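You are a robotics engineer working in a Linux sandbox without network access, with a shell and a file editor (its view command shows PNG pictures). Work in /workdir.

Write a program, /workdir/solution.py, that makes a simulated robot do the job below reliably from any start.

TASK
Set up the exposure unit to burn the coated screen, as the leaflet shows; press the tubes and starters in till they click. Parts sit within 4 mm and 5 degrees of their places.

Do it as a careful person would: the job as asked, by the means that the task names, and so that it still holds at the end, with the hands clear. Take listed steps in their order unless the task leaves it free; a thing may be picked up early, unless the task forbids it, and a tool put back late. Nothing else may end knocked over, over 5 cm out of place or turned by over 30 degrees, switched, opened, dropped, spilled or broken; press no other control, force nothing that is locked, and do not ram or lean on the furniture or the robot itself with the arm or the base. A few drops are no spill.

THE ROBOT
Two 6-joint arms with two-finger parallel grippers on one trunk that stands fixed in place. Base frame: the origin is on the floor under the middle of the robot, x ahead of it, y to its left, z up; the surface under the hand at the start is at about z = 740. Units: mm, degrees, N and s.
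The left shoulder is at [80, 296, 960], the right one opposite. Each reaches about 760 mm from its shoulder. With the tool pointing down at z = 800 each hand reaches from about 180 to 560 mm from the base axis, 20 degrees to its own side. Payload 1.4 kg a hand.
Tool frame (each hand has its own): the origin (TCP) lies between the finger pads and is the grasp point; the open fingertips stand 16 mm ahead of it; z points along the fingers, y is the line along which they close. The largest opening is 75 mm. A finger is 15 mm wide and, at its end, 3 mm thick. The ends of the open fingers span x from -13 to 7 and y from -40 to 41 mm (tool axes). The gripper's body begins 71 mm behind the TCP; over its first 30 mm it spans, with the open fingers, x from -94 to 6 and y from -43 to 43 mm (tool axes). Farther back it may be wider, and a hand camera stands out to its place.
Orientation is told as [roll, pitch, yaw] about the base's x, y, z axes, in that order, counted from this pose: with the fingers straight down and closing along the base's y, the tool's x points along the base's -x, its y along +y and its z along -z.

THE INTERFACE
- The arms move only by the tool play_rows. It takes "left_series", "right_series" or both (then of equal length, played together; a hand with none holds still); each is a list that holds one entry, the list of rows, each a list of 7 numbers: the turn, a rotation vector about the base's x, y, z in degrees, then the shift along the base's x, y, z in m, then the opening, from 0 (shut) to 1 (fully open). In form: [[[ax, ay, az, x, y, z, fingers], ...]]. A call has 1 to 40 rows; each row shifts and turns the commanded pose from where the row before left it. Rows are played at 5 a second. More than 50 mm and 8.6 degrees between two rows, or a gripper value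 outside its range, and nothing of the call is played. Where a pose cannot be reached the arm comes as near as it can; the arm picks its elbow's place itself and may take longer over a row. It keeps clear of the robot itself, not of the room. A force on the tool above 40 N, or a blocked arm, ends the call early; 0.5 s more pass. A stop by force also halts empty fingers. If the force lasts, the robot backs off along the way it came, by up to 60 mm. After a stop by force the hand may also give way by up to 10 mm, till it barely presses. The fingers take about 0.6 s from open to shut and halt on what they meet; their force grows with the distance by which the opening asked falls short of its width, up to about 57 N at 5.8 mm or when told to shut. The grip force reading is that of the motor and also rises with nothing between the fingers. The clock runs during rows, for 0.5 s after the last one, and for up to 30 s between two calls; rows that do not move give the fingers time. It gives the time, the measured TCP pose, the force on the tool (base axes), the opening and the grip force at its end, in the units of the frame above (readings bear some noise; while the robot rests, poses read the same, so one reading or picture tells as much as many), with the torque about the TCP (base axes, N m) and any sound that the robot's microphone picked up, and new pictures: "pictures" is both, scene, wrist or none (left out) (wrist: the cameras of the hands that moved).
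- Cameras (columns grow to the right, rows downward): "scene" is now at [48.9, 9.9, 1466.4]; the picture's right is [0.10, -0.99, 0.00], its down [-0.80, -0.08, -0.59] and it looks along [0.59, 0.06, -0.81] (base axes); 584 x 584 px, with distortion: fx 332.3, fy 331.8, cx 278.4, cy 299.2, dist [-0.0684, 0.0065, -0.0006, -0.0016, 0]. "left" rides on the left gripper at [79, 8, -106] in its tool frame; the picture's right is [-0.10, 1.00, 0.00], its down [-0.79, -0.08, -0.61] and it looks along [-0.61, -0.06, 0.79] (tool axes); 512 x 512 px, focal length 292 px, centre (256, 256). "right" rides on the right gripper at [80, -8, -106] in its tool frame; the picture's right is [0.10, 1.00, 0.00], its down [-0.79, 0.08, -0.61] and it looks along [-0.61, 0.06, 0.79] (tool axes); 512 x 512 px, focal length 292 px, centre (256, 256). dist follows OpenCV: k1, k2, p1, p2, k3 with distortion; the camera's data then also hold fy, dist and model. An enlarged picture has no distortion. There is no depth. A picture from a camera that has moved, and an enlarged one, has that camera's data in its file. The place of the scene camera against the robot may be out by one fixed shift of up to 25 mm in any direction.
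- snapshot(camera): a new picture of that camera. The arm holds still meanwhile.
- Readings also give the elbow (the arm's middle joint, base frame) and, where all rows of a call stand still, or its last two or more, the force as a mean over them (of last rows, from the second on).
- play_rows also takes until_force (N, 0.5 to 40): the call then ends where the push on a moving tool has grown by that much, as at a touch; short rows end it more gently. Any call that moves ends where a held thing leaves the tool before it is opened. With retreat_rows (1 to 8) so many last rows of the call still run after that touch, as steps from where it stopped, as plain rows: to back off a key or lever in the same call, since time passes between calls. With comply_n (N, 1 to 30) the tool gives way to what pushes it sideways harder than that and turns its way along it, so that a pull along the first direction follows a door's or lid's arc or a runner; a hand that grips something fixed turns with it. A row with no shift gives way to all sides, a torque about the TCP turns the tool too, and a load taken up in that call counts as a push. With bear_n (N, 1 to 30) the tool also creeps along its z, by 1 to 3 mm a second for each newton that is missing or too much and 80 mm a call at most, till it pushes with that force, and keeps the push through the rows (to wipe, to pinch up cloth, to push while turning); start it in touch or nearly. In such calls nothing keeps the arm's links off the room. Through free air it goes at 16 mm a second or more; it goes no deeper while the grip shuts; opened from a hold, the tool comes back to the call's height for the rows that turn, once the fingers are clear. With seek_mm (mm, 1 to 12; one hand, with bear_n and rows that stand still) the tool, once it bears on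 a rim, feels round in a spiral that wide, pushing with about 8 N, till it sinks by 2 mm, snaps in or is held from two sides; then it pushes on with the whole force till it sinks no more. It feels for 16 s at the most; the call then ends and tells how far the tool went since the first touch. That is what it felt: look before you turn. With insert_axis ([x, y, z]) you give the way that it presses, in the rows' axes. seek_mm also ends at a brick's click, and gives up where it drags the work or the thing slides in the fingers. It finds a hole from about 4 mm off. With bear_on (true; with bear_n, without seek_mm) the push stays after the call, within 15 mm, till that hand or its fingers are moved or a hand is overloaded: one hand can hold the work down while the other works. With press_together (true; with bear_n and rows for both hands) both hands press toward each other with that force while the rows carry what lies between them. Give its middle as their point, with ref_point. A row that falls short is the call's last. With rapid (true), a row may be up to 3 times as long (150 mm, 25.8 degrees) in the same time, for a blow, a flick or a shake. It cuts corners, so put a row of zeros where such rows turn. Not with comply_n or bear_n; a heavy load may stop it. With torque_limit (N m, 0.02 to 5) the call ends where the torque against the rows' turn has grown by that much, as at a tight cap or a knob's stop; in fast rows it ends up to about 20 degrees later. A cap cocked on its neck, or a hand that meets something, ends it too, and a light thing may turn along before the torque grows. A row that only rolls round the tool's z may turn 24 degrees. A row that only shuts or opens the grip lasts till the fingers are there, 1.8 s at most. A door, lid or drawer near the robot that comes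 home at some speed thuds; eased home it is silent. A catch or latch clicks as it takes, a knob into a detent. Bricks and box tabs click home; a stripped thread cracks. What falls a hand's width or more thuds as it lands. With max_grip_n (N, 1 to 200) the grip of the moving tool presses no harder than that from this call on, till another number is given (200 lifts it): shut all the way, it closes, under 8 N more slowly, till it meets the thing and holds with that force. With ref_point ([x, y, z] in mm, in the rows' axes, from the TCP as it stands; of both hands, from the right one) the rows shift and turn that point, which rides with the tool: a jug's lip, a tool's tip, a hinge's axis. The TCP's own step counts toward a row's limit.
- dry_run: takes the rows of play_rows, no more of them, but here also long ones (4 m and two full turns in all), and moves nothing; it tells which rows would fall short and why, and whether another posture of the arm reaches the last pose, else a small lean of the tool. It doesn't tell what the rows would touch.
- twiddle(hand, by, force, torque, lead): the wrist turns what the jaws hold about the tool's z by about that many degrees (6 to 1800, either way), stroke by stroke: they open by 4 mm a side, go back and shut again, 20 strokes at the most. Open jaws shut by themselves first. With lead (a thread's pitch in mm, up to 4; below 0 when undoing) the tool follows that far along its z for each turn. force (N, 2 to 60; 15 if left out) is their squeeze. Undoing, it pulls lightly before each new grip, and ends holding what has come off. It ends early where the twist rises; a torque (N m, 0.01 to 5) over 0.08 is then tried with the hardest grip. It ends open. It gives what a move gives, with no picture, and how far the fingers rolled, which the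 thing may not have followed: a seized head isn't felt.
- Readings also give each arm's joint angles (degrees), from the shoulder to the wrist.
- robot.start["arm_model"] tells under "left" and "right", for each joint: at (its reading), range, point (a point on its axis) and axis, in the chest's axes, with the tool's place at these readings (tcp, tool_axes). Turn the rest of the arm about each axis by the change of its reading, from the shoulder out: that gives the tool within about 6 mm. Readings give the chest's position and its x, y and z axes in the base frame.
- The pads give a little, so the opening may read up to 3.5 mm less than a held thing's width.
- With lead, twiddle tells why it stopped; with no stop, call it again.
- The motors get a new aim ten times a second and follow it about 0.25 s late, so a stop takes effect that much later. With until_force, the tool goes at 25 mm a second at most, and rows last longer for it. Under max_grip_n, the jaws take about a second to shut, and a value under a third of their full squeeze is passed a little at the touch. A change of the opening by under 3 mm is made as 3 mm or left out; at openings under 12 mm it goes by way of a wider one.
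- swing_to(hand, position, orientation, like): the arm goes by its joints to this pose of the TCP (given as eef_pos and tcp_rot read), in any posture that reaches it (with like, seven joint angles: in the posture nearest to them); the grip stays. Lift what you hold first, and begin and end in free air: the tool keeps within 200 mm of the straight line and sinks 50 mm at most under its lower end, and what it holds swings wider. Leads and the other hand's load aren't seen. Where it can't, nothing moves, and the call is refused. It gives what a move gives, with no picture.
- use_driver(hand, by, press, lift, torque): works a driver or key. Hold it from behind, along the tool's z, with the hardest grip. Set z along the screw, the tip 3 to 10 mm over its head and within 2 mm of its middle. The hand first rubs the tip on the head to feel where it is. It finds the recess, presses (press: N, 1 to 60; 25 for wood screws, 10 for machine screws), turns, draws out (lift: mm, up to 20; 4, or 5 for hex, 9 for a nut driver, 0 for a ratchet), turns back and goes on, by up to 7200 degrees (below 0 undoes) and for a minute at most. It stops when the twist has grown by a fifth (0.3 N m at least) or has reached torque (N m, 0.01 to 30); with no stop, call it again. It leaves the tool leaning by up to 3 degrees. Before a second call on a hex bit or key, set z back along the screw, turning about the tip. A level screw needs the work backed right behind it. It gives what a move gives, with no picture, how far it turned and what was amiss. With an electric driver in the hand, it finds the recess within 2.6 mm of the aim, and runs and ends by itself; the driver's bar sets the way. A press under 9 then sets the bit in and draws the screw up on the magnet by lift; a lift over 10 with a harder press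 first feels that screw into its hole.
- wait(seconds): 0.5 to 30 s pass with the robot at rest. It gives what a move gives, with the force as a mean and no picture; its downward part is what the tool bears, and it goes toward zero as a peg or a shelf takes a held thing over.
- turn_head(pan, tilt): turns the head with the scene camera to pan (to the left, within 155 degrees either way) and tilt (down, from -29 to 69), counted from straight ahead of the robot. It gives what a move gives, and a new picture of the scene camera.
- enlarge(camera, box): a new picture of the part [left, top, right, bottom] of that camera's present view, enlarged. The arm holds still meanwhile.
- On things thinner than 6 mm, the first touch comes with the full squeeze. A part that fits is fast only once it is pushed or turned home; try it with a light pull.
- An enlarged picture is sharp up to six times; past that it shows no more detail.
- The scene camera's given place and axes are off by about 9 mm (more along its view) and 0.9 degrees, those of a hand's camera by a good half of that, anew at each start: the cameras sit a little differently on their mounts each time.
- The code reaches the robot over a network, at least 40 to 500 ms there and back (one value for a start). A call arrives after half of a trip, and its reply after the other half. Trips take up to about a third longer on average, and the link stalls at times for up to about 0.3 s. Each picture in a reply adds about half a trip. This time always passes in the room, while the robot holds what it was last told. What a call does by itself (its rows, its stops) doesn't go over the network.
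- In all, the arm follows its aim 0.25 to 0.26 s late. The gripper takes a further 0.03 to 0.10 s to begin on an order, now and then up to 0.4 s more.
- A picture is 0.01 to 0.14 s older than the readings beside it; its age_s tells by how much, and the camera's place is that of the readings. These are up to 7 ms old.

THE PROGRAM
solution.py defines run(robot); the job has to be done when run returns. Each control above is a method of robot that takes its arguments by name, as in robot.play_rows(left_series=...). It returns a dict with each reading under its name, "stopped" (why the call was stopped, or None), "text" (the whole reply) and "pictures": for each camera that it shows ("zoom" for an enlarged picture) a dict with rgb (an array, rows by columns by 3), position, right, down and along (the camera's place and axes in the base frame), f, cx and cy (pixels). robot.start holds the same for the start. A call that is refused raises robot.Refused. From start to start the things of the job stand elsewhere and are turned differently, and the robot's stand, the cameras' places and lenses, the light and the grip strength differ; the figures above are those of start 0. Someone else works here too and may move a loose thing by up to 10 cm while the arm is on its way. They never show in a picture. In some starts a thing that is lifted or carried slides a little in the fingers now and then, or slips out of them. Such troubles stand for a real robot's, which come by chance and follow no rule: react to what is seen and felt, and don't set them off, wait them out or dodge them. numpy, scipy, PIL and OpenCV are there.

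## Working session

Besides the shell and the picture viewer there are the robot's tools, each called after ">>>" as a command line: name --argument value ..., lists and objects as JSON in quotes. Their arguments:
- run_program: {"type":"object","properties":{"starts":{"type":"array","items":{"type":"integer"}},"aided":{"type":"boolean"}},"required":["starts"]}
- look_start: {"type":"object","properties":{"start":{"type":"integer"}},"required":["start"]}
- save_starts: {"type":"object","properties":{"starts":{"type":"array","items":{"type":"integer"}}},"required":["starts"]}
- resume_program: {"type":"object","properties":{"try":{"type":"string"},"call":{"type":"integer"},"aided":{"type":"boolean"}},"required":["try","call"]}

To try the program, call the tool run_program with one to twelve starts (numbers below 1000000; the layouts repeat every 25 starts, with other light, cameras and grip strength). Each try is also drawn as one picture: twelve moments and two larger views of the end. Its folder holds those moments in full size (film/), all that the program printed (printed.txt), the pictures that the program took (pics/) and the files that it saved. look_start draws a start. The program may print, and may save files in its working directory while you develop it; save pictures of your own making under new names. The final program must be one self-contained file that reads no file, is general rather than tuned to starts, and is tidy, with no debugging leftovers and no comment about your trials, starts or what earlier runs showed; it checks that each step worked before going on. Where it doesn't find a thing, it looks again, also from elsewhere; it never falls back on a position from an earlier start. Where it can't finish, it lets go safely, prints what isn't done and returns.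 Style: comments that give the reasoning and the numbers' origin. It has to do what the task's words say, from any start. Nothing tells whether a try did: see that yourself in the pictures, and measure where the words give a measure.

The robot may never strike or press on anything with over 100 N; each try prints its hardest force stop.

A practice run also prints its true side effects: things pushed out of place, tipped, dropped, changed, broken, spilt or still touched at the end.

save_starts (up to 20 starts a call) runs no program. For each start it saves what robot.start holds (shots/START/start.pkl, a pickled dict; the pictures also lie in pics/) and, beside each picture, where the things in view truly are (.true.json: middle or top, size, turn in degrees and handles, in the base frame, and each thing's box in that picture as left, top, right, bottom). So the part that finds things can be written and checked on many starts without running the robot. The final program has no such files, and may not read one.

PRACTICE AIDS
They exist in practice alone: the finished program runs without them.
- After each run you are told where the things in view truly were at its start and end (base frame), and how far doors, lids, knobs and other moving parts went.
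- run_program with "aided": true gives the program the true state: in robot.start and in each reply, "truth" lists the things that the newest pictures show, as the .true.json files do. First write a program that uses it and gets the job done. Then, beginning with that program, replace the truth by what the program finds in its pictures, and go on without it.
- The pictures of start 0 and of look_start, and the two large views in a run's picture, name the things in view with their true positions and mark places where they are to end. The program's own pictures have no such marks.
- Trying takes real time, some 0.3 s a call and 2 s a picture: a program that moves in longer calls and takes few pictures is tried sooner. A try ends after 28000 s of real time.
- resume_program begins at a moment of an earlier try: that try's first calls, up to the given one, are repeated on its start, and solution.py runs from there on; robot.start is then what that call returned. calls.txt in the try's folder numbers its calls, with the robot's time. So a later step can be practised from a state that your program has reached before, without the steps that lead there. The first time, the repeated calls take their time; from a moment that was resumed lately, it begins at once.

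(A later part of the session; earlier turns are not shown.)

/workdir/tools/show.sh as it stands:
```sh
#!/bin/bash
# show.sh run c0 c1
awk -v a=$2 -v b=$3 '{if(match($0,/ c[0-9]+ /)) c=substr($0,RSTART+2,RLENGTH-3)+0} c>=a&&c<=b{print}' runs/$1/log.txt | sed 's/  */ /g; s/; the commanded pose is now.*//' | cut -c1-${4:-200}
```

```bash
cd /workdir && python tools/brief.py runs/025_start{3,7,11,12} | sed 's/ p6([^|]*p\([0-9]*\)([-0-9.]*) |/ ..p\1 |/' | cut -c1-330
```

```text
===== runs/025_start3
 [case] [leaf] [glas] [film] [scre] [pad] [tube] [star] [weig] S1 i i i i i i i i i i i i
c62 d (left 3.4 T 20) case L18 | i
c88 d (left 3.8 T 20) case L21 | i
c111 c (left 4.9 T 30) tube L24 m3.4 a3.1 a2.4 a8.2 STOP(c137 the force on the tool passed i) !!the left arm was stopped') EMPTY STOP(c139 the force on the tool passed i) !!the left arm was stopped') EMPTY STOP(c141 the force on the tool passed i) !!the left arm was stopped') EMPTY STOP(c142 the force on the tool passed i) !!the
c188 c (right 12.5 F 0) tube L36 a2.1 a2.9 a1.2 |
c213 c (left 6.9 T 25) tube L41 ?cas44 a6.0 a5.7 a0.8 ..p6 |
c261 c (right 2.1 T 15) tube L48 a2.4 a1.8 a1.4 ..p20 |
c297 c (left 25.0 T 30) tube L53 m7.1 | !!there is no tube that can be brought to its place') !!there is no tube that can be brought to its place') !!there is no tube that can be brought to its place') !!there is no tube that can be brought to its place') !!there is no tube that can be brought to its place') !!there is no tube t
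===== runs/025_start7
 [case] [leaf] [glas] [film] [scre] [pad] [tube] [star?] [star] [weig] S1 i i i i i i i i i i i i
c63 d (right 3.6 T 20) case L18 | i
c85 d (right 3.0 T 10) case L21 | i
c107 c (right 1.1 T 10) tube L24 a0.5 SNAP |
c133 c (right 1.2 T 15) tube L29 a1.9 a1.8 a1.0 ..p16 |
c164 c (right 1.9 T 18) tube L34 a2.0 a1.0 ..p16 |
c194 c (right 10.2 F 40) starter L39 ?sta39 !!the starter is not where it was') EMPTY | i i ?sta41 ?sta42 [star] S43 i
c220 c (right 18.3 F 5) starter L45 a2.3 a1.8 a2.3 |
c245 c (right 11.0 F 40) starter L50 a1.4 a1.2 |
c268 c (right 2.7 T 30) starter L55 a0.2 ..p20 |
c298 c (right 18.5 F 15) starter L60 ?sta60 !!the starter is not where it was') EMPTY | i i
c308 c (right 19.5 F 25) starter L63 a0.2 |
c331 c (right 12.7 F 55) starter L68 a1.6 a1.9 a1.1 |
c355 c (right 3.9 T 30) starter L73 a1.9 a2.2 a1.3 ..p9 |
c383 c (right 22.7 F 25) starter L78 m4.0 m4.4 a1.7 a1.4 a2.2 |
c407 c (left 13.6 F 40) starter L83 a0.2 |
c432 c (right 4.4 T 35) starter L88 a1.2 ..p28 |
c487 c (left 12.2 F 40) glass L95 a1.3 |
c510 c (left 4.0 T 20) glass L100 a2.2 a2.5 a1.4 a2.7 a3.2 a3.8 | D1.1
c554 c (right 17.8 F 40) film L108 a1.2 |
c578 c (right 4.8 T 20) film L113 a0.9 | D1.3
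c607 c (left 7.6 T 40)  !!the right arm fell short') EMPTY | !!the left arm fell short') !!the left arm fell short') i i
c622 c (left 8.4 T 40) screen L121 a0.8 | D1.6
c648 c (right 6.5 T 40) pad L127 a1.0 a1.6 a1.3 | D1.7
c694 c (right 3.0 T 30) weight L135 m3.4 m3.7 a0.5 | D1.1
c721 c (right 6.4 T 40) weight L141 !!the right arm is held up') EMPTY !!the right arm is held up') EMPTY !!the right arm is held up') EMPTY | i i
c749 c (right 7.2 T 40) weight L145 !!the right arm is held up') EMPTY | i i
c776 c (right 7.2 T 40) weight L149 !!the right arm is held up') EMPTY !!the right arm is held up') EMPTY !!the right arm is held up') EMPTY | i i ?wei152 ?wei153 [weig] S154 i
c819 c (right 5.9 T 35) weight L156 !!the right arm is held up') EMPTY !!the right arm is held up') EMPTY !!the right arm is held up') EMPTY | i i
===== runs/025_start11
 [case] [leaf] [glas] [film] [scre] [pad] [tube] [star] [weig] S1 i i i i i i i i i i i i
c63 d (left 3.5 T 40) case L18 !!the left arm is held up') !!the left arm is held up') EMPTY | i ?cas20 i
c90 d (left 3.4 T 30) case L23 !!the left arm is held up') !!the left arm is held up') EMPTY | i ?cas25 ?cas26 i [case] S27
c134 c (right 6.8 T 40) tube L32 a1.2 ..p9 |
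c162 c (right 5.0 T 30) tube L37 !!the fingers missed the tube') EMPTY | i i
c181 c (right 5.2 T 30) tube L41 !!the fingers missed the tube') EMPTY | i i
c201 c (right 5.8 T 30) tube L45 !!the fingers missed the tube') EMPTY | i i
c221 c (right 6.0 T 30) tube L49 !!the fingers missed the tube') EMPTY | i i
c241 c (right 6.5 T 30) tube L53 a1.2 SNAP p6(2.) |
c268 c (right 3.7 T 30) tube L58 !!the fingers missed the tube') EMPTY | i i
c287 c (right 4.6 T 30) tube L62 !!the fingers missed the tube') EMPTY | i i
c307 c (right 5.4 T 30) tube L66 !!the fingers missed the tube') EMPTY | i i
c327 c (right 4.8 T 30) tube L70 a0.6 ..p12 |
c356 c (right 16.0 F 0) starter L75 a0.8 |
c379 c (right 10.0 F 40) starter L80 a2.0 a0.5 |
c403 c (left 1.3 T 15) starter L85 a1.3 a1.0 ..p16 |
c434 c (right 16.2 F 0) starter L90 a1.3 |
c457 c (right 10.6 F 40) starter L95 a0.2 |
c480 c (right 1.6 T 20) starter L100 a1.6 a1.1 ..p28 |
c516 c (right 15.8 F 5) starter L105 a1.5 a0.5 |
c539 c (right 10.2 F 45) starter L110 ?sta112 a0.5 |
c561 c (right 1.3 T 15) starter L115 a0.5 ..p24 |
c590 c (left 4.8 T 30) glass L120 a2.9 a1.9 a1.1 | D1.5
c618 c (right 18.8 F 50) film L126 !!the fingers missed the film') EMPTY | i i ?fil129 ?fil130 [film] S131 i
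c655 c (right 19.4 F 50) film L133 a2.2 a0.1 |
c679 c (right 3.4 T 20) film L138 a1.1 | D1.2
c707 c (left 3.7 T 20) screen L144 a2.0 a0.9 | D1.4
c737 c (right 14.4 F 40) pad L150 a1.9 a3.6 a2.3 |
c762 c (right 6.6 T 40) pad L155 ?cas159 a1.3 a0.9 | D2.1
c804 c (left 5.3 T 40) weight L163 a1.1 | ?pad168 D0.7
c834 c (left 2.5 T 25) weight L169 a0.9 a1.9 a0.5 | D1.2
===== runs/025_start12
 [case] [leaf] [glas] [film] [scre] [pad] [tube] [star] [weig] S1 i i i i i i i i i i i i
c61 d (left 3.8 T 20) case L18 | i
c87 c (right 3.2 T 20) tube L21 a1.8 a1.2 SNAP p6(3.) |
c116 c (right 3.9 T 25) tube L26 a0.5 ..p9 |
c143 c (right 4.5 T 25) tube L31 a1.1 SNAP p6(1.4) |
c175 c (right 13.7 F 40) starter L36 a0.8 |
c198 c (left 4.8 T 35) starter L41 a0.8 ..p24 |
c232 c (right 17.7 F 0) starter L46 a4.6 a0.9 |
c256 c (right 12.6 F 40) starter L51 a0.8 |
c279 c (left 3.3 T 30) starter L56 a4.2 a2.2 a2.3 ..p16 |
c311 c (right 18.6 F 30) starter L61 a0.5 |
c334 c (left 11.2 F 40) starter L66 a0.1 |
c357 c (left 2.2 T 25) starter L71 a0.3 ..p36 |
c398 c (left 21.7 F 50) glass L76 !!the left arm is held up') EMPTY !!the left arm is held up') EMPTY !!the left arm is held up') EMPTY | i i
c423 c (left 21.8 F 40) glass L80 m3.2 !!the left arm is held up') EMPTY !!the left arm is held up') EMPTY !!the left arm is held up') EMPTY | i i
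c450 c (left 24.4 F 40) glass L84 !!the left arm is held up') EMPTY !!the left arm is held up') EMPTY !!the left arm is held up') EMPTY | i i
```

```bash
cd /workdir && echo 3; tools/show.sh 025_start3 64 90 150 | grep -v '^ miss' | head -34; echo ...; tools/show.sh 025_start3 108 138 170 | grep -v '^ miss' | cut -c1-170
```

```text
3
 r c64 t166 at [ 300.7 -387.6 1203.3] lag [ 0.1 -0.5 2.4 0.1 -0.1 -0.4] F [-2. -1. -1.] w 75.0
 l c65 t172 at [544.7 86.2 849.2] lag [-0.4 1.8 -2. 0. 0.3 0.3] F [ 3. -2. 2.] w 21.9
 look18 left case True sc [0.8, 0.8] n 1963 innov [ 0.3 0.2 -2.2 0.5 0.5 0.1] moved [ 0.2 -0.2 -0. -0. 0. -0. ]
 displacement 0.3
 l c67 t174 at [550.9 86.5 815.4] lag [ 0.7 2.3 -0.2 0. 0.2 0.2] F [-10. 4. 0.] w 21.9
 look19 left case True sc [0.76, 0.75] n 1866 innov [ 1.8 2.2 -0. 0.1 0.2 0.2] moved [ 0.2 0.1 -0. 0. -0. -0. ]
 displacement 0.5
 l c69 t176 at [555.6 90.9 807.8] lag [ 0. 0.6 -0.3 -0.1 -0.1 0.1] F [-5. 2. -0.] w 21.9
 l c70 t177 at [557.5 90.1 801.3] lag [-1.5 -0.3 -0.8 0. 0.3 -0.1] F [-8. 3. 0.] w 21.9
 l c71 t178 at [557.1 88.5 797.7] lag [-1.8 0.5 -2.5 0.1 0.5 0. ] F [-5. 3. 1.] w 21.9
 l c72 t180 at [557.1 88.5 797.7] lag [-1.8 0.5 -2.5 0.1 0.5 0. ] F [-4. 2. 0.] w 12.0
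<< grip True
 l c73 t182 at [556.3 86.8 798.6] lag [-8.3 0.2 -1.7 -0.1 1.2 2. ] F [ 6. -1. 0.] w 12.0
 l c74 t183 at [549.1 85.9 798. ] lag [-15.6 0.5 -1.1 -0.6 3.1 3.8] F [ 1. 3. -0.] w 12.0
 l c75 t185 at [537.9 82.8 798.3] lag [-19.4 2.6 -1.5 -0.5 3.7 3.9] F [ 8. -2. -0.] w 12.0
 l c76 t186 at [529.5 82.7 798.1] lag [-22.6 3.4 -1.3 -0.6 4.5 3.4] F [ 9. -2. -0.] w 12.0
 l c77 t187 at [520.2 82.7 797.9] lag [-24.3 3.1 -1.1 -0.7 5.1 2.2] F [10. -3. 1.] w 12.0
 l c78 t188 at [516.1 83. 797.7] lag [-25.9 1.7 -0.9 -0.7 5.4 1.3] F [ 9. -3. -0.] w 12.2
 l c79 t189 at [515.7 82.8 797.6] lag [-27.2 0.5 -0.8 -0.7 5.4 0.4] F [ 9. -2. 0.] w 12.0
 l c80 t190 at [515.6 82.2 798. ] lag [-28.5 -0.1 -1.2 -0.6 5.6 -0.3] F [13. -5. 0.] w 12.2
 l c81 t191 at [515.1 82.5 797.6] lag [-29.2 -1. -0.8 -0.5 5.8 -0.9] F [10. -2. -0.] w 12.2
 l c82 t193 at [517.6 84.7 797.5] lag [-4. -2.5 -0.7 -0.5 0.9 -0.4] F [ 3. -2. 0.] w 12.0
>> let_go c82 02:30:49
 l c83 t194 at [515.6 82.9 797.1] lag [-2. -0.7 -0.3 -0.3 0.4 -0.1] F [-2. 1. -0.] w 22.0
 l c84 t195 at [511.7 83.5 811.9] lag [-0.1 -0.4 4.4 -0.3 -0.2 0.2] F [ 7. -3. -2.] w 22.0
 l c85 t197 at [504.2 79.8 840. ] lag [ 0.7 1.3 5.6 -0.3 -0.3 0.3] F [-2. 0. -2.] w 22.0
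<< let_go None
>> inspect case c85 02:30:52
 l c86 t198 at [504.4 79.8 843. ] lag [ 0.5 1.3 2.6 -0.2 -0.4 0.2] F [-1. 0. -0.] w 75.0
 l c87 t201 at [512.9 28. 893.4] lag [-1.9 0.1 4.1 -0.1 -0. -0.4] F [ 1. -1. 1.] w 75.0
 look20 left case True sc [0.79, 0.79] n 1502 innov [-4.1 -3.5 -0.1 -0.1 0.2 0.3] moved [-3.1 -2.8 -0. -0. 0. 0.3]
<< inspect None
<< drag None
<< prepare False
...
 l c108 t235 at [487.5 72.7 834.1] lag [-0. -0.1 4. -0.2 -0.4 0. ] F [ 4. -2. -0.] w 22.0
<< let_go None
>> inspect case c108 02:31:30
 l c109 t240 at [ 302.7 386. 1207.8] lag [-1.5 1.8 -0.2 -0.3 0.1 0. ] F [ 0. -1. 1.] w 22.0
 r c110 t244 at [508.1 -55.2 889.2] lag [-1.5 0.6 -3.3 -0. 0.4 0. ] F [-0. 1. 1.] w 75.0
 look23 right case True sc [0.82] n 1403 innov [-3.1 -0.9 -0. 0.2 0.2 -0.5] moved [-2.2 -1.1 0. 0. 0. -0.5]
<< inspect None
<< drag None
<< prepare False
>> prepare 0 c111 02:31:37
<< prepare True
CHECKPOINT 111
>> advance 0 c111 02:31:39
>> carry Leg(left 4.9 last=True lean 30) case c111 02:31:41
>> grip Leg(left 4.9 last=True lean 30) c111 02:31:41
 l c112 t251 at [ 302.6 386. 1207.7] lag [-1.4 1.8 -0.1 -0.3 0.1 0. ] F [ 1. -0. 1.] w 26.0
 r c113 t256 at [ 298.2 -386.5 1199.3] lag [ 1.6 -0.7 1. 0.1 -0.2 -0.5] F [ 0. 0. -0.] w 75.0
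 l c114 t261 at [ 392.9 -141.8 816.6] lag [ 1.8 1.3 0.1 -0.2 0. 0. ] F [-0. -1. -0.] w 26.0
 look24 left tube True sc [0.9] n 258 innov [ 0.2 -4.9 2.4 -0.3 -0.1 -0.6] moved [ 0. -2.1 1.6 -0.2 -0. -0.3]
 displacement 2.8
 l c116 t263 at [ 397.4 -152.6 790.8] lag [ 0.8 -1.7 2.1 0. -0.1 -0.1] F [-1. 2. 1.] w 26.0
 look25 left tube True sc [0.86] n 270 innov [-1. -1.7 0.5 -0.1 -0.1 -0.2] moved [-0.2 -0.5 0.2 -0.1 -0. -0.1]
 displacement 3.4
 l c118 t265 at [ 396.1 -160.8 784.4] lag [ 0.2 -0.7 1.4 0. 0.1 0.1] F [-3. 3. -0.] w 26.0
 l c119 t266 at [ 396.1 -161.5 776.8] lag [-0.5 -1.3 1.7 0. -0.1 -0. ] F [-2. 2. 0.] w 26.0
 l c120 t267 at [ 397. -165.9 775.5] lag [-2. 1. -1.6 0.3 0.5 -0.1] F [ 1. -0. -0.] w 26.0
 l c121 t269 at [ 397.2 -166.1 775.5] lag [-2.2 1.2 -1.6 0.3 0.3 -0. ] F [-0. 0. 1.] w 14.4
<< grip True
>> lift c121 02:31:58
 l c122 t270 at [ 395. -164.1 787.6] lag [ 1.7 -3.2 11.7 -0.7 -0.7 0.1] F [-6. 5. 0.] w 14.4
 l c123 t272 at [ 398.1 -167.9 811.5] lag [ 0.7 -1.1 7.8 -0.3 -0.3 0.2] F [-1. 0. -1.] w 14.4
 look26 left tube True sc [0.71, 0.71] n 218 innov [-0.4 -0.3 1.1 0.1 0. 0.1] moved [-0.4 -0.3 1.1 0.1 0. 0.1]
<< lift None
>> lower case c124 02:32:02
 l c125 t277 at [587.2 4.9 836.2] lag [ 1.4 3.2 -1.8 0. -0. 0.4] F [-4. 2. -0.] w 14.4
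 look27 left case True sc [0.66, 0.66] n 1182 innov [ 4.5 -3.1 1. -0.2 0.1 -0.1] moved [ 2. -1.3 0. -0. -0. -0.1]
 look27 left tube True sc [0.71, 0.8] n 85 innov [ 0.3 1. -0.8 -0.1 -0. 0.2] moved [ 0.1 0.2 -0.2 -0. -0. 0.1]
 l c127 t278 at [594.8 5.5 820.2] lag [-1. 4.8 -3.7 0.3 0.8 0.2] F [ 0. -0. -1.] w 14.4
 look28 left case True sc [0.67, 0.67] n 1317 innov [ 1.9 0.4 0.9 -0. -0. 0.1] moved [ 0.6 0.1 0. 0. -0. 0. ]
 look28 left tube True sc [0.31, 0.69] n 99 innov [-2.6 1.8 -5.3 0.5 0.3 0. ] moved [-2.7 1.8 -5.3 0.5 0.3 0. ]
 l c129 t281 at [594.3 8. 814.1] lag [1.1 2.8 2.2 0.1 0.1 0.1] F [-8. 5. -0.] w 14.4
 displacement 3.1 (1, 1, 0)
 l c130 t282 at [597.9 4.8 819.7] lag [-0.5 4. -1.2 0.2 0.3 0. ] F [-9. 4. 0.] w 14.4
 displacement 2.4 (1, 1, 0)
 l c131 t282 at [589.6 9.8 801.3] lag [ 6.1 0.2 10.9 -0.6 -1.3 -0.1] F [12. -5. -1.] w 14.4
 displacement 8.2 (1, 1, 0)
 l c132 t284 at [600.6 5.4 821.5] lag [ 1.4 0.8 0.1 -0. -0.1 0. ] F [ 8. -4. -0.] w 14.4
>> feel . c132 02:32:16
 l c133 t286 at [596.4 6.1 818.8] lag [-0.1 3.1 0.2 0.4 0.3 0.3] F [-9. 3. -1.] w 14.4
 l c134 t288 at [595.7 6.6 817.1] lag [ 0.5 2.6 -0.4 0.3 0.3 0.3] F [-10. 5. -0.] w 14.4
 l c135 t291 at [600.7 5. 820.2] lag [-3.1 2.8 -5.2 0.7 1.2 0.3] F [-10. 5. 0.] w 14.4
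 l c136 t293 at [599.9 5.8 822.7] lag [-2.3 2. -4.9 0.5 0.9 0.3] F [-7. 4. 0.] w 14.4
 l c137 t294 at [592.9 10.7 802.7] lag [ 6.1 -4.3 17.7 -0.6 -1.2 0.5] F [ 8. -4. -2.] w 14.4 stopped in row 2 (left hand): the force on the tool passed its limit at 40 N 
!! feel Blocked('the left arm was stopped') 
!! lower Blocked('the left arm was stopped') 
!! carry Blocked('the left arm was stopped') 
!! advance Blocked('the left arm was stopped') 
>> empty_hand c137 02:32:27
 l c138 t296 at [599.1 9.7 820.7] lag [-0.1 1.2 -7.1 0.3 0.6 -0.1] F [-0. 0. -1.] w 14.4
```

```bash
cd /workdir && ls && wc -l src/*.py && ls runs | tail -20
```

```text
dev
pics
runs
shots
solution.py
src
start0
tools
v
  124 src/10_geometry.py
   91 src/20_model.py
  133 src/30_shapes.py
   82 src/35_kinds.py
  223 src/40_vision.py
   91 src/50_finding.py
  258 src/60_robot.py
  202 src/70_world.py
  243 src/80_planning.py
  283 src/90_job.py
 1730 total
016_start5
017_start1
017_start2
017_start3
017_start4
017_start7
017_start8
018_start3
019_start3
020_start3
021_start3
022_start1
023_start2
024_start2
025_start11
025_start12
025_start13
025_start14
025_start3
025_start7
```

```bash
cd /workdir && cat src/60_robot.py
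```

```text
# ------------------------------------------------------------------------------------------------
# The robot. Its readings and its cameras' places are off by millimetres and degrees, so one Kalman
# filter holds these errors together with the poses of all things, and every picture corrects both.
# ------------------------------------------------------------------------------------------------

class Belief:
    def __init__(self):
        self.x, self.P = np.zeros(0), np.zeros((0, 0))

    def add(self, cov):
        """New unknowns; gives their slots in the state."""
        self.x, self.P = np.r_[self.x, np.zeros(len(cov))], block_diag(self.P, cov)
        return np.arange(len(self.x) - len(cov), len(self.x))

    def fade(self, slots, keep, cov):
        """Keep that share of some unknowns and add fresh doubt to them."""
        self.x[slots] *= keep
        self.P[slots] *= keep
        self.P[:, slots] *= keep
        self.P[np.ix_(slots, slots)] += cov

    def expect(self, measure):
        """The pose that measure(state) should have, and its slopes along all unknowns."""
        poses = measure(self.x + .01 * np.eye(len(self.x) + 1, len(self.x), -1))
        return poses[0], gap(poses[1:], poses[0]).T / .01

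    def surprise(self, slopes, noise, info, pull):
        """The square of how many standard deviations a measured pose would move what is expected."""
        cov = slopes @ self.P @ slopes.T + noise
        weights = np.linalg.solve(np.eye(6) + info @ cov, pull)
        return weights @ cov @ weights

    def learn(self, slopes, noise, info, pull):
        """Take in a measured pose that comes as normal equations, which may be singular."""
        gain = self.P @ slopes.T @ inv(np.eye(6) + info @ (slopes @ self.P @ slopes.T + noise))
        self.x = self.x + gain @ pull
        self.P = self.P - gain @ info @ slopes @ self.P
        self.P = (self.P + self.P.T) / 2


class Thing:
    """Something that lies on the table, or rides on a carrier: an arm or another thing."""

    def __init__(self, belief, kind):
        self.belief, self.kind, self.model, self.slots = belief, kind, kind.model, belief.add(np.eye(6))
        self.carrier, self.base, self.lost, self.clicked = None, None, True, False

    def put(self, T, cov, carrier=None):
        frame = carrier.pose() if carrier else np.eye(4)
        self.carrier, self.base, self.lost = carrier, inv(frame) @ T, False
        self.belief.fade(self.slots, 0, np.zeros((6, 6)))
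        self.doubt(cov)

    def known(self):
        return not self.lost and (not isinstance(self.carrier, Thing) or self.carrier.known())

    def imagined(self, T):
        """A stand-in that lies at T, for planning ahead."""
        twin = copy.copy(self)
        twin.carrier, twin.base = None, nudge(T, -self.belief.x[self.slots])
        return twin

    def doubt(self, cov):
        cov = self.unspun(cov)
        self.belief.fade(self.slots, 1, turned(cov, self.carrier.pose()[:3, :3].T) if self.carrier else cov)

    def unspun(self, cov):
        """A covariance without the spin of a round thing, which no picture can tell."""
        axis = self.pose()[:3, 2] * self.kind.round
        keep = block_diag(np.eye(3), np.eye(3) - np.outer(axis, axis))
        return keep @ cov @ keep

    def freedom(self):
        """How it may have moved unnoticed: pushed over the table, slid in the fingers, or within its seat."""
        if self.carrier is None:
            return spread(10, 10, 3, 3, 3, 8) if self.kind in PARTS else spread(10, 10, 0, 0, 0, 4)
        return self.unspun(spread(4, 4, 4, 7, 7, 7)) if isinstance(self.carrier, Arm) else spread(1, 1, .1, .1, .1, .7)

    def pose(self, x=None):
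        x = self.belief.x if x is None else x
        local = nudge(self.base, x[..., self.slots])
        return self.carrier.pose(x) @ local if self.carrier else local


class Eye:
    """A camera. correction(state) carries its given pose into its true one."""

    def __init__(self, robot, belief, name):
        self.robot, self.belief, self.name = robot, belief, name
        self.lens = robot.start['pictures'][name]

    def camera(self, view=None):
        """Its true pose, or that of a view made of what it sees now."""
        return self.correction(self.belief.x) @ (view or self).given

    def picture(self, points, margin=0.):
        """A view that is enlarged, up to four times, on the points and so many mm around them."""
        lens, size = self.lens, len(self.lens['rgb'])
        seen = apply(inv(self.camera()), points)
        depth = np.maximum(seen[:, 2:], 30)
        flat = np.clip(seen[:, :2] / depth, -1.2, 1.2)
        k1, k2 = lens.get('dist', (0, 0))[:2]
        squared = (flat ** 2).sum(1, keepdims=True)
        pixels = (lens['cx'], lens['cy']) + lens['f'] * flat * (1 + k1 * squared + k2 * squared ** 2)
        low, high = (pixels - margin * lens['f'] / depth).min(0), (pixels + margin * lens['f'] / depth).max(0)
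        low, high = np.clip([low, high], 0, size)
        least = max(size / 8, 56 * lens['f'] / depth.mean())  # no pixel finer than the models are true, 0.2 mm
        half = min(max((high - low).max() / 2, least), size / 2)
        if half > .45 * size:
            return View(self.robot.snapshot(camera=self.name)['pictures'][self.name])
        middle = np.clip((low + high) / 2, half, size - half)
        box = np.r_[middle - half, middle + half].tolist()
        return View(self.robot.enlarge(camera=self.name, box=box)['pictures']['zoom'])


class Head(Eye):
    def __init__(self, robot, belief):
        super().__init__(robot, belief, 'scene')
        self.given = View(self.lens).given
        self.offset = belief.add(spread(12, 12, 12))  # the one fixed shift of up to 25 mm
        self.mount = belief.add(spread(5, 5, 8, .6, .6, .6))

    def correction(self, x):
        mount = nudge(np.eye(4), x[..., self.mount])
        return pose(p=x[..., self.offset]) @ self.given @ mount @ inv(self.given)

    def face(self, pan, tilt):
        view = View(self.robot.turn_head(pan=float(pan), tilt=float(tilt))['pictures']['scene'])
        self.given = view.given
        return view


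class Arm(Eye):
    """An arm with its gripper and camera. It is told true poses, and works out what to command.

    The readings are off mainly by a fixed angle in each joint, the most in the wrist, in such a
    way that the TCP is about right in the middle of the arm's own half of the table. What that
    leaves unexplained is the play: about 1 mm and 0.3 degrees that change as the arm moves on.
    """
    PLAY = spread(1.2, 1.2, 1.2, .35, .35, .35)
    STIFFNESS = np.array([80, 80, 80, 10, 10, 10])  # N m per radian: force readings over the joints' lag

    def __init__(self, robot, belief, name):
        super().__init__(robot, belief, name)
        self.side = 1 if name == 'left' else -1
        self.middle = inverse(self.side, shift(420, 250 * self.side, 800) @ DOWN)[0]
        self.zeros = belief.add(spread(1, 1, 1.3, 2.7, 1.7, 2.4))
        self.offset = belief.add(spread(4, 4, 4))
        self.mount = belief.add(spread(3.5, 3.5, 5, .35, .35, .35))
        self.play = belief.add(self.PLAY)
        self.reading = self.command = self.read(robot.start)
        self.seat = inv(self.reading) @ View(self.lens).given  # of the camera on the tool
        self.lag = np.zeros(6)  # of the reading behind the command, in free air
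        self.opening, self.held = 75., None
        self.note(robot.start)

    def read(self, reply):
        R = Rotation.from_euler('xyz', reply[self.name + '_tcp_rot'], degrees=True).as_matrix()
        return pose(R @ DOWN[:3, :3], reply[self.name + '_eef_pos'])

    def note(self, reply):
        """Take over the readings of a reply; the play is new after some 150 mm or 40 degrees."""
        before, self.reading = self.reading, self.read(reply)
        step = gap(self.reading, before)
        keep = np.exp(-(1 + norm(step[:3])) / 150 - norm(step[3:]) / 40)
        self.belief.fade(self.play, keep, (1 - keep ** 2) * self.PLAY)
        self.angles, self.given = inverse(self.side, self.reading)[0], self.reading @ self.seat
        self.width, self.force = reply[self.name + '_width'], np.array(reply[self.name + '_force'])
        if self.held and self.held.kind.clicks and 'snap' in reply['text'].partition('heard:')[2]:
            self.held.clicked = True

    def drift(self, x):
        """The shift that goes with the joints' errors."""
        erring = forward(self.side, self.middle + x[..., self.zeros])
        return x[..., self.offset] + x[..., self.play[:3]] + forward(self.side, self.middle)[:3, 3] - erring[..., :3, 3]

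    def pose(self, x=None, angles=None):
        """The tool's true pose, now or at other readings of the joints."""
        x = self.belief.x if x is None else x
        T = forward(self.side, (self.angles if angles is None else angles) + x[..., self.zeros])
        return nudge(T, np.concatenate([self.drift(x), x[..., self.play[3:]]], -1))

    def angles_for(self, T):
        """What the joints read when the tool truly is at T, and the reach to spare there."""
        x = self.belief.x
        angles, spare = inverse(self.side, nudge(T, -np.r_[self.drift(x), x[self.play[3:]]]))
        return angles - x[self.zeros], spare

    def correction(self, x):
        return self.pose(x) @ self.seat @ nudge(np.eye(4), x[..., self.mount]) @ inv(self.given)

    def send(self, commands, speed=45, rest=0, **options):
        """Move the command through these poses, so many mm a row, and stay for some rows."""
        rows = []
        for command in commands:
            step, self.command = gap(command, self.command), command
            count = int(stride(step) / speed) + 1
            rows += [np.r_[step[3:] / count, step[:3] / count / 1000, self.opening / 75].tolist()] * count
        rows += [[0.] * 6 + [self.opening / 75]] * rest
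        for i in range(0, len(rows), 40):
            reply = self.robot.play_rows(**{self.name + '_series': [rows[i:i + 40]]}, **options)
            self.note(reply)
            if reply['stopped']:
                self.command = self.reading  # as the robot does after a stop
                if 'left the tool' in reply['stopped']:
                    raise Trouble(f'something has slipped out of the {self.name} hand')
                raise Blocked(f'the {self.name} arm was stopped')
            if commands and 'out of reach' in reply['text']:
                self.send([], rest=2)  # the robot has cut the command short, and the arm now shows where
                self.command = nudge(self.reading, self.lag)
                raise Trouble(f'the {self.name} arm fell short')

    def follow(self, angles, speed=45, free=True):
        """Go through these readings of the joints. The command leads by what the arm lagged before."""
        self.send(list(nudge(forward(self.side, angles), self.lag)), speed)
        if free:
            lag = gap(self.command, self.reading)
            if norm(lag[:3]) > 45:  # the heaviest part makes it sag by some 30 mm
                raise Blocked(f'the {self.name} arm is held up')
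            self.lag = lag

    def move(self, T, speed=20, free=True):
        self.follow([self.angles_for(T)[0]], speed, free)

    def bearing(self, T, force):
        """The command to bear straight down at T: each soft joint is to go on by the angle that gives its torque."""
        angles = self.angles_for(T)[0]
        levers = gap(forward(self.side, angles + .01 * np.eye(6)), forward(self.side, angles))[:, 2] / np.radians(10)
        return nudge(forward(self.side, angles - np.degrees(levers * force / self.STIFFNESS)), self.lag)

    def push(self, T, force):
        """Bear down at T, in single rapid rows; this may end as Blocked.

        The command leads by 4 to 10 mm for each newton. The robot takes three rows without headway,
        or a lead of 120 mm, for a blocked arm; it then eases off, but has pressed for half a second.
        """
        lead = stride(gap(self.bearing(T, 20), self.bearing(T, 0))) / 20
        if force * lead > 105:
            self.send([self.bearing(T, 105 / lead)], 149, rapid=True)
        self.send([self.bearing(T, min(force, 245 / lead))], 149, rapid=True)

    def open(self, width):
        """The fingers need 0.6 s for their whole way and may start 0.5 s late."""
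        if abs(min(width, 75) - self.opening) >= 3:
            self.opening = float(min(width, 75))
            self.send([], rest=3)

    def shut(self, squeeze):
        self.opening = 0.
        self.send([], rest=6, max_grip_n=squeeze)


class Trouble(Exception):
    """A step has gone wrong in a way that a fresh look and another try may mend."""


class Blocked(Trouble):
    """An arm has met something that does not give way."""
```

```bash
cd /workdir && cat src/90_job.py
```

```text
# ------------------------------------------------------------------------------------------------
# The job.
# ------------------------------------------------------------------------------------------------

class Job:
    def __init__(self, robot):
        self.world = World(robot)
        self.pan = robot.start['head pan, tilt'][0]  # the head starts out facing the work
        self.troubles = Trouble, robot.Refused, np.linalg.LinAlgError
        self.seated = []  # the things that are in place, in the order of the steps
        self.chosen = None  # the thing that is on its way there
        self.drags = 0
        self.leg = None  # from the moment a hand sets out for a thing until it has let go again

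    def park(self, *arms):
        """Raise arms out of the scene camera's view and of each other's way."""
        for arm in arms:
            angles = np.array([20. * arm.side, -15, -20, -10, 0, 0])
            if np.abs(angles - arm.angles).max() > 10:
                travel(self.world, arm, angles)

    def go(self, arm, T):
        self.park(*(other for other in self.world.arms if other is not arm))
        travel(self.world, arm, arm.angles_for(T)[0])

    def watch(self, arms, thing, *more):
        """Look at a thing from close by, and then from another side; tells each time whether it was seen."""
        middle = apply(thing.pose(), thing.model.centres).mean(0)
        for arm, T in outlooks(self.world, arms, middle, 60 + thing.model.radius / 2):
            arm.open(75)
            self.go(arm, T)
            yield self.world.look(arm, *more, thing)[-1]

    def inspect(self, thing):
        thing.lost = thing.lost or not any(self.watch(self.world.arms, thing))

    def search(self):
        """Find all that is lost: with the head, at three angles, and then with the hands from above."""
        world = self.world
        turns = [(self.pan + pan, tilt) for pan, tilt in ((0, 58), (18, 64), (-18, 52))]
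        spots = [(world.edge + x, y) for x in (330, 130) for y in (0, -250, 250, -450, 450)]
        for where in turns + spots:
            lost = world.lost()
            if not lost or where in spots and world.boards[0].lost:
                break
            if where in turns:
                self.park(*world.arms)
                world.survey(world.head, world.overview(*where))
            else:
                for arm, T in outlooks(world, world.arms, (*where, TABLE), 170)[:1]:
                    self.go(arm, T)
                    region = np.repeat(where, 2) + (-170, 170, -170, 170)
                    world.survey(arm, overhead([arm.picture(block(*region, TABLE, TABLE + 1))], arm.camera(), region))
            if world.case in lost and not world.case.lost:  # it is large and crisp, and so shows the arms' errors best
                world.case.lost = not any([seen for arm in world.arms for seen in self.watch([arm], world.case)])
            for thing in sorted(set(lost) & set(world.things(world.case)), key=lambda thing: -thing.pose()[1, 3]):
                self.inspect(thing)
        if world.case.lost:
            raise Trouble('the case cannot be found')

    def grip(self, leg):
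        """Close the fingers on a thing. Gives False if it no longer lies as the leg was planned for."""
        world, arm, thing, planned = self.world, leg.arm, leg.thing, leg.thing.pose()
        self.leg = leg
        arm.open(leg.opening)
        self.go(arm, backed(planned @ leg.approach, HOVER))
        for distances in ((22,), (12, 5, 0)):
            if not world.look(arm, thing)[0]:
                raise Trouble(f'the {thing.kind.name} is not where it was')
            if displacement(thing.kind, thing.pose(), planned) > 5:
                self.let_go()
                return False
            for distance in distances:  # short steps, each of which makes up for the last one's miss
                arm.move(backed(thing.pose() @ leg.approach, distance), free=distance > 0)
        arm.shut(thing.kind.squeeze)
        if not -4.5 < arm.width - leg.width < 2:
            raise Trouble(f'the fingers missed the {thing.kind.name}')
        return True

    def lift(self):
        leg, arm, thing = self.leg, self.leg.arm, self.leg.thing
        leg.origin = arm.pose(), apply(thing.pose(), thing.model.corners)[:, 2].min()
        thing.put(thing.pose() @ leg.approach @ inv(leg.hold), spread(1.5, 1.5, 1.5, 2, 2, 2), arm)
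        arm.held = thing
        for height in (LIFT, LIFT + 10):  # the first move shows how far the arm sags under the load
            arm.move(shift(z=height) @ leg.origin[0])
        self.world.look(arm, thing)

    def let_go(self, T=None):
        """Open the fingers and draw back. A held thing is left at T."""
        arm, opening = self.leg.arm, self.leg.opening
        if arm.held:
            arm.held.put(T, spread(2, 2, 2, 2, 2, 2))
        arm.held, start = None, arm.pose()
        arm.open(opening)
        self.leg = None
        for distance in (20, HOVER):
            arm.move(backed(start, distance), free=distance > 20)

    def lower(self, support):
        """Bring the held thing down on its target, which may be a seat on a support."""
        world, leg, arm, thing, kind = self.world, self.leg, self.leg.arm, self.leg.thing, self.leg.thing.kind
        supports, entry = ([*dict.fromkeys((world.case, support))], kind.entry) if support else ([], 0)
        local = inv(support.pose()) @ leg.target if support else None

        def target(height=0):
            return shift(z=height) @ (support.pose() @ local if support else leg.target)

        def goal(height):
            return target(height) @ inv(thing.pose()) @ arm.pose()

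        self.go(arm, goal(entry + LIFT))
        for _ in range(3):
            seen = world.look(arm, *supports, thing)[:-1]
            arm.move(goal(entry + 13))
            if support and not any(seen + world.look(arm, *supports, thing)[:-1]):
                raise Trouble(f'the place for the {kind.name} cannot be seen')
            points, room = hand_points(round(arm.width))
            if clearance(apply(goal(0), points), room, world.bodies(thing)) < -3 or strain(arm, goal(0)) == np.inf:
                raise Trouble(f'the {kind.name} has slid too far in the fingers')
            # Friction holds the arm back by some 3 mm either way, so it is lined up on the way down only.
            for height in entry + np.array([9, 5.5, 2.5]):
                arm.move(goal(height))
                if displacement(kind, thing.pose(), target(), (1, 1, 0)) < 1.3:
                    break
            for height in np.linspace(entry, -3, int(entry / 5) + 2):
                arm.move(goal(height), 10, free=False)
                if gap(arm.pose(), goal(height))[2] > 7:
                    break
            if support:
                self.feel(goal(0))
            if not support or self.press(goal(0)):
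                arm.move(shift(z=-1) @ arm.pose(), 10, free=False)
                return self.let_go(target())
            arm.move(goal(entry + LIFT), free=False)
        raise Trouble(f'the {kind.name} does not go in')

    def feel(self, T):
        """While the hand is held up above T, bear down with 2 N and rub in widening circles, turning to and fro."""
        arm = self.leg.arm
        circle = [np.array([np.cos(a), np.sin(a), 0, 0, 0, 0]) for a in np.radians(range(0, 360, 45))]
        for radius, way in itertools.product((2, 4, 6, 8), (1, -1)):  # friction takes up some 3 mm of that
            above = gap(arm.pose(), T)[2]
            if above > 2 and not arm.held.clicked:
                twist = np.array([0, 0, 0, 0, 0, .5 * way * (not arm.held.kind.round)])
                arm.send([arm.bearing(nudge(shift(z=above) @ T, radius * (point + twist)), 2) for point in circle], 20)

    def press(self, T):
        """Tell whether the held thing is home; one that clicks is pressed harder and harder until it does."""
        arm, thing = self.leg.arm, self.leg.thing
        if not thing.kind.clicks:
            return gap(arm.pose(), T)[2] < 3
        for force in (6, 9, 12, 16, 20, 24, 28, 32, 36):  # the robot would stop at 40 N
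            if thing.clicked or force > 6 and gap(arm.pose(), T)[2] > 4:
                break
            with contextlib.suppress(Blocked):
                arm.push(T, force)
        return thing.clicked

    def carry(self, leg, support):
        """Make one leg. Tells whether the thing has been heard or seen to be in its seat on the support."""
        world, arm, thing = self.world, leg.arm, leg.thing
        local = inv(support.pose()) @ leg.target
        if not self.grip(leg):
            return False
        self.lift()
        self.lower(support if leg.last else None)
        if not leg.last:
            if not world.look(arm, thing)[0]:
                self.inspect(thing)
            return False
        if thing.clicked:
            return True
        supports, seen = [*dict.fromkeys((world.case, support))], False
        for sight in itertools.chain([world.look(arm, *supports, thing)[-1]], self.watch(world.arms, thing, *supports)):
            seen |= sight
            if sight and displacement(thing.kind, thing.pose(), support.pose() @ local) < 4:
                return True
        thing.lost = not seen
        raise Trouble(f'the {thing.kind.name} does not lie in its place')

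    def drag(self, leg):
        """Slide the case by its wall. Each short step leans harder by what the last one fell short."""
        arm, case = leg.arm, leg.thing
        if self.grip(leg):
            start, before, lag = arm.pose(), case.pose(), arm.lag
            way = gap(leg.target @ inv(before) @ start, start) * LEVEL_STEP
            for part in np.minimum(1, np.arange(1, norm(way) / 8 + 4) * 8 / norm(way)):
                arm.move(nudge(start, part * way), 8)
                arm.lag = lag + (arm.lag - lag) * LEVEL_STEP
            arm.lag = lag
            arm.move(arm.pose(), 8, free=False)
            case.put(nudge(before, gap(arm.pose() @ inv(start) @ before, before) * LEVEL_STEP), spread(8, 8, .1, .05, .05, 5))
            self.let_go()
            self.inspect(case)

    def empty_hand(self):
        """End a leg that went wrong. What is still loose in the fingers goes back to where it was taken from."""
        arm, thing = self.leg.arm, self.leg.thing
        arm.send([nudge(arm.reading, arm.lag)], rest=3)
        if arm.held and arm.width < 3:
            thing.lost, arm.held = True, None
        if arm.held and not thing.clicked and self.leg.returns < 2:
            self.leg.returns += 1
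            T, ground = self.leg.origin
            lowest = apply(T @ inv(arm.pose()) @ thing.pose(), thing.model.corners)[:, 2].min()
            T = shift(z=max(ground - lowest, 0)) @ T
            arm.move(shift(z=thing.kind.entry + LIFT) @ arm.pose(), free=False)
            self.go(arm, shift(z=LIFT) @ T)
            for height in (10, 4, -2):
                arm.move(shift(z=height) @ T, free=height > 5)
        self.let_go(thing.pose())

    def attempt(self, action, *arguments):
        """Repeat an action until it is done, setting things right after each trouble."""
        failures, suspects = 0, []
        for _ in range(20):
            try:
                if self.leg:
                    suspects = [self.leg.thing, self.world.case]
                    self.empty_hand()
                while suspects:
                    self.inspect(suspects.pop())
                if action(*arguments, failures):
                    return
            except self.troubles as trouble:
                print('Trying again:', trouble)
                failures += 1
                if failures == 8:
                    break
        raise Trouble('it went wrong too often')

    def prepare(self, failures):
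        """Find everything, and bring the case within easy reach."""
        self.search()
        leg = plan_drag(self.world) if failures < 3 and self.drags < 3 else None
        if leg:
            self.drags += 1
            self.drag(leg)
        return not leg

    def advance(self, failures):
        """Make one more leg toward the next step; tells whether that has completed it."""
        world, (kind, below, local) = self.world, STEPS[len(self.seated)]
        support = next(thing for thing in (world.case, *self.seated) if thing.kind is below)
        if not (self.chosen and self.chosen.clicked):
            self.search()
            things = [thing for thing in world.things(*self.seated) if thing.kind is kind]
            if self.chosen in things and not failures:
                things = [self.chosen]
            legs = [leg for thing in things if (leg := plan(world, thing, support.pose() @ local, failures))]
            if not legs:
                raise Trouble(f'there is no {kind.name} that can be brought to its place')
            leg = min(legs, key=lambda leg: leg.cost)
            self.chosen = leg.thing
            if not self.carry(leg, support):
                return False
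        self.chosen.put(support.pose() @ local, spread(1, 1, .2, .2, .2, .6), support)
        self.seated.append(self.chosen)
        self.chosen = None
        return True

    def work(self):
        for arm in self.world.arms:
            self.world.calibrate_camera(arm)
        self.attempt(self.prepare)
        while len(self.seated) < len(STEPS):
            self.attempt(self.advance)

    def rest(self, failures):
        self.park(*self.world.arms)
        return True


def run(robot):
    job = Job(robot)
    for action in (job.work, lambda: job.attempt(job.rest)):
        try:
            action()
        except job.troubles as trouble:
            print('Giving up:', trouble)
    left = [kind.name for kind, _, _ in STEPS[len(job.seated):]]
    print('Not put in: ' + ', '.join(left) if left else 'The exposure unit is set up.')
```

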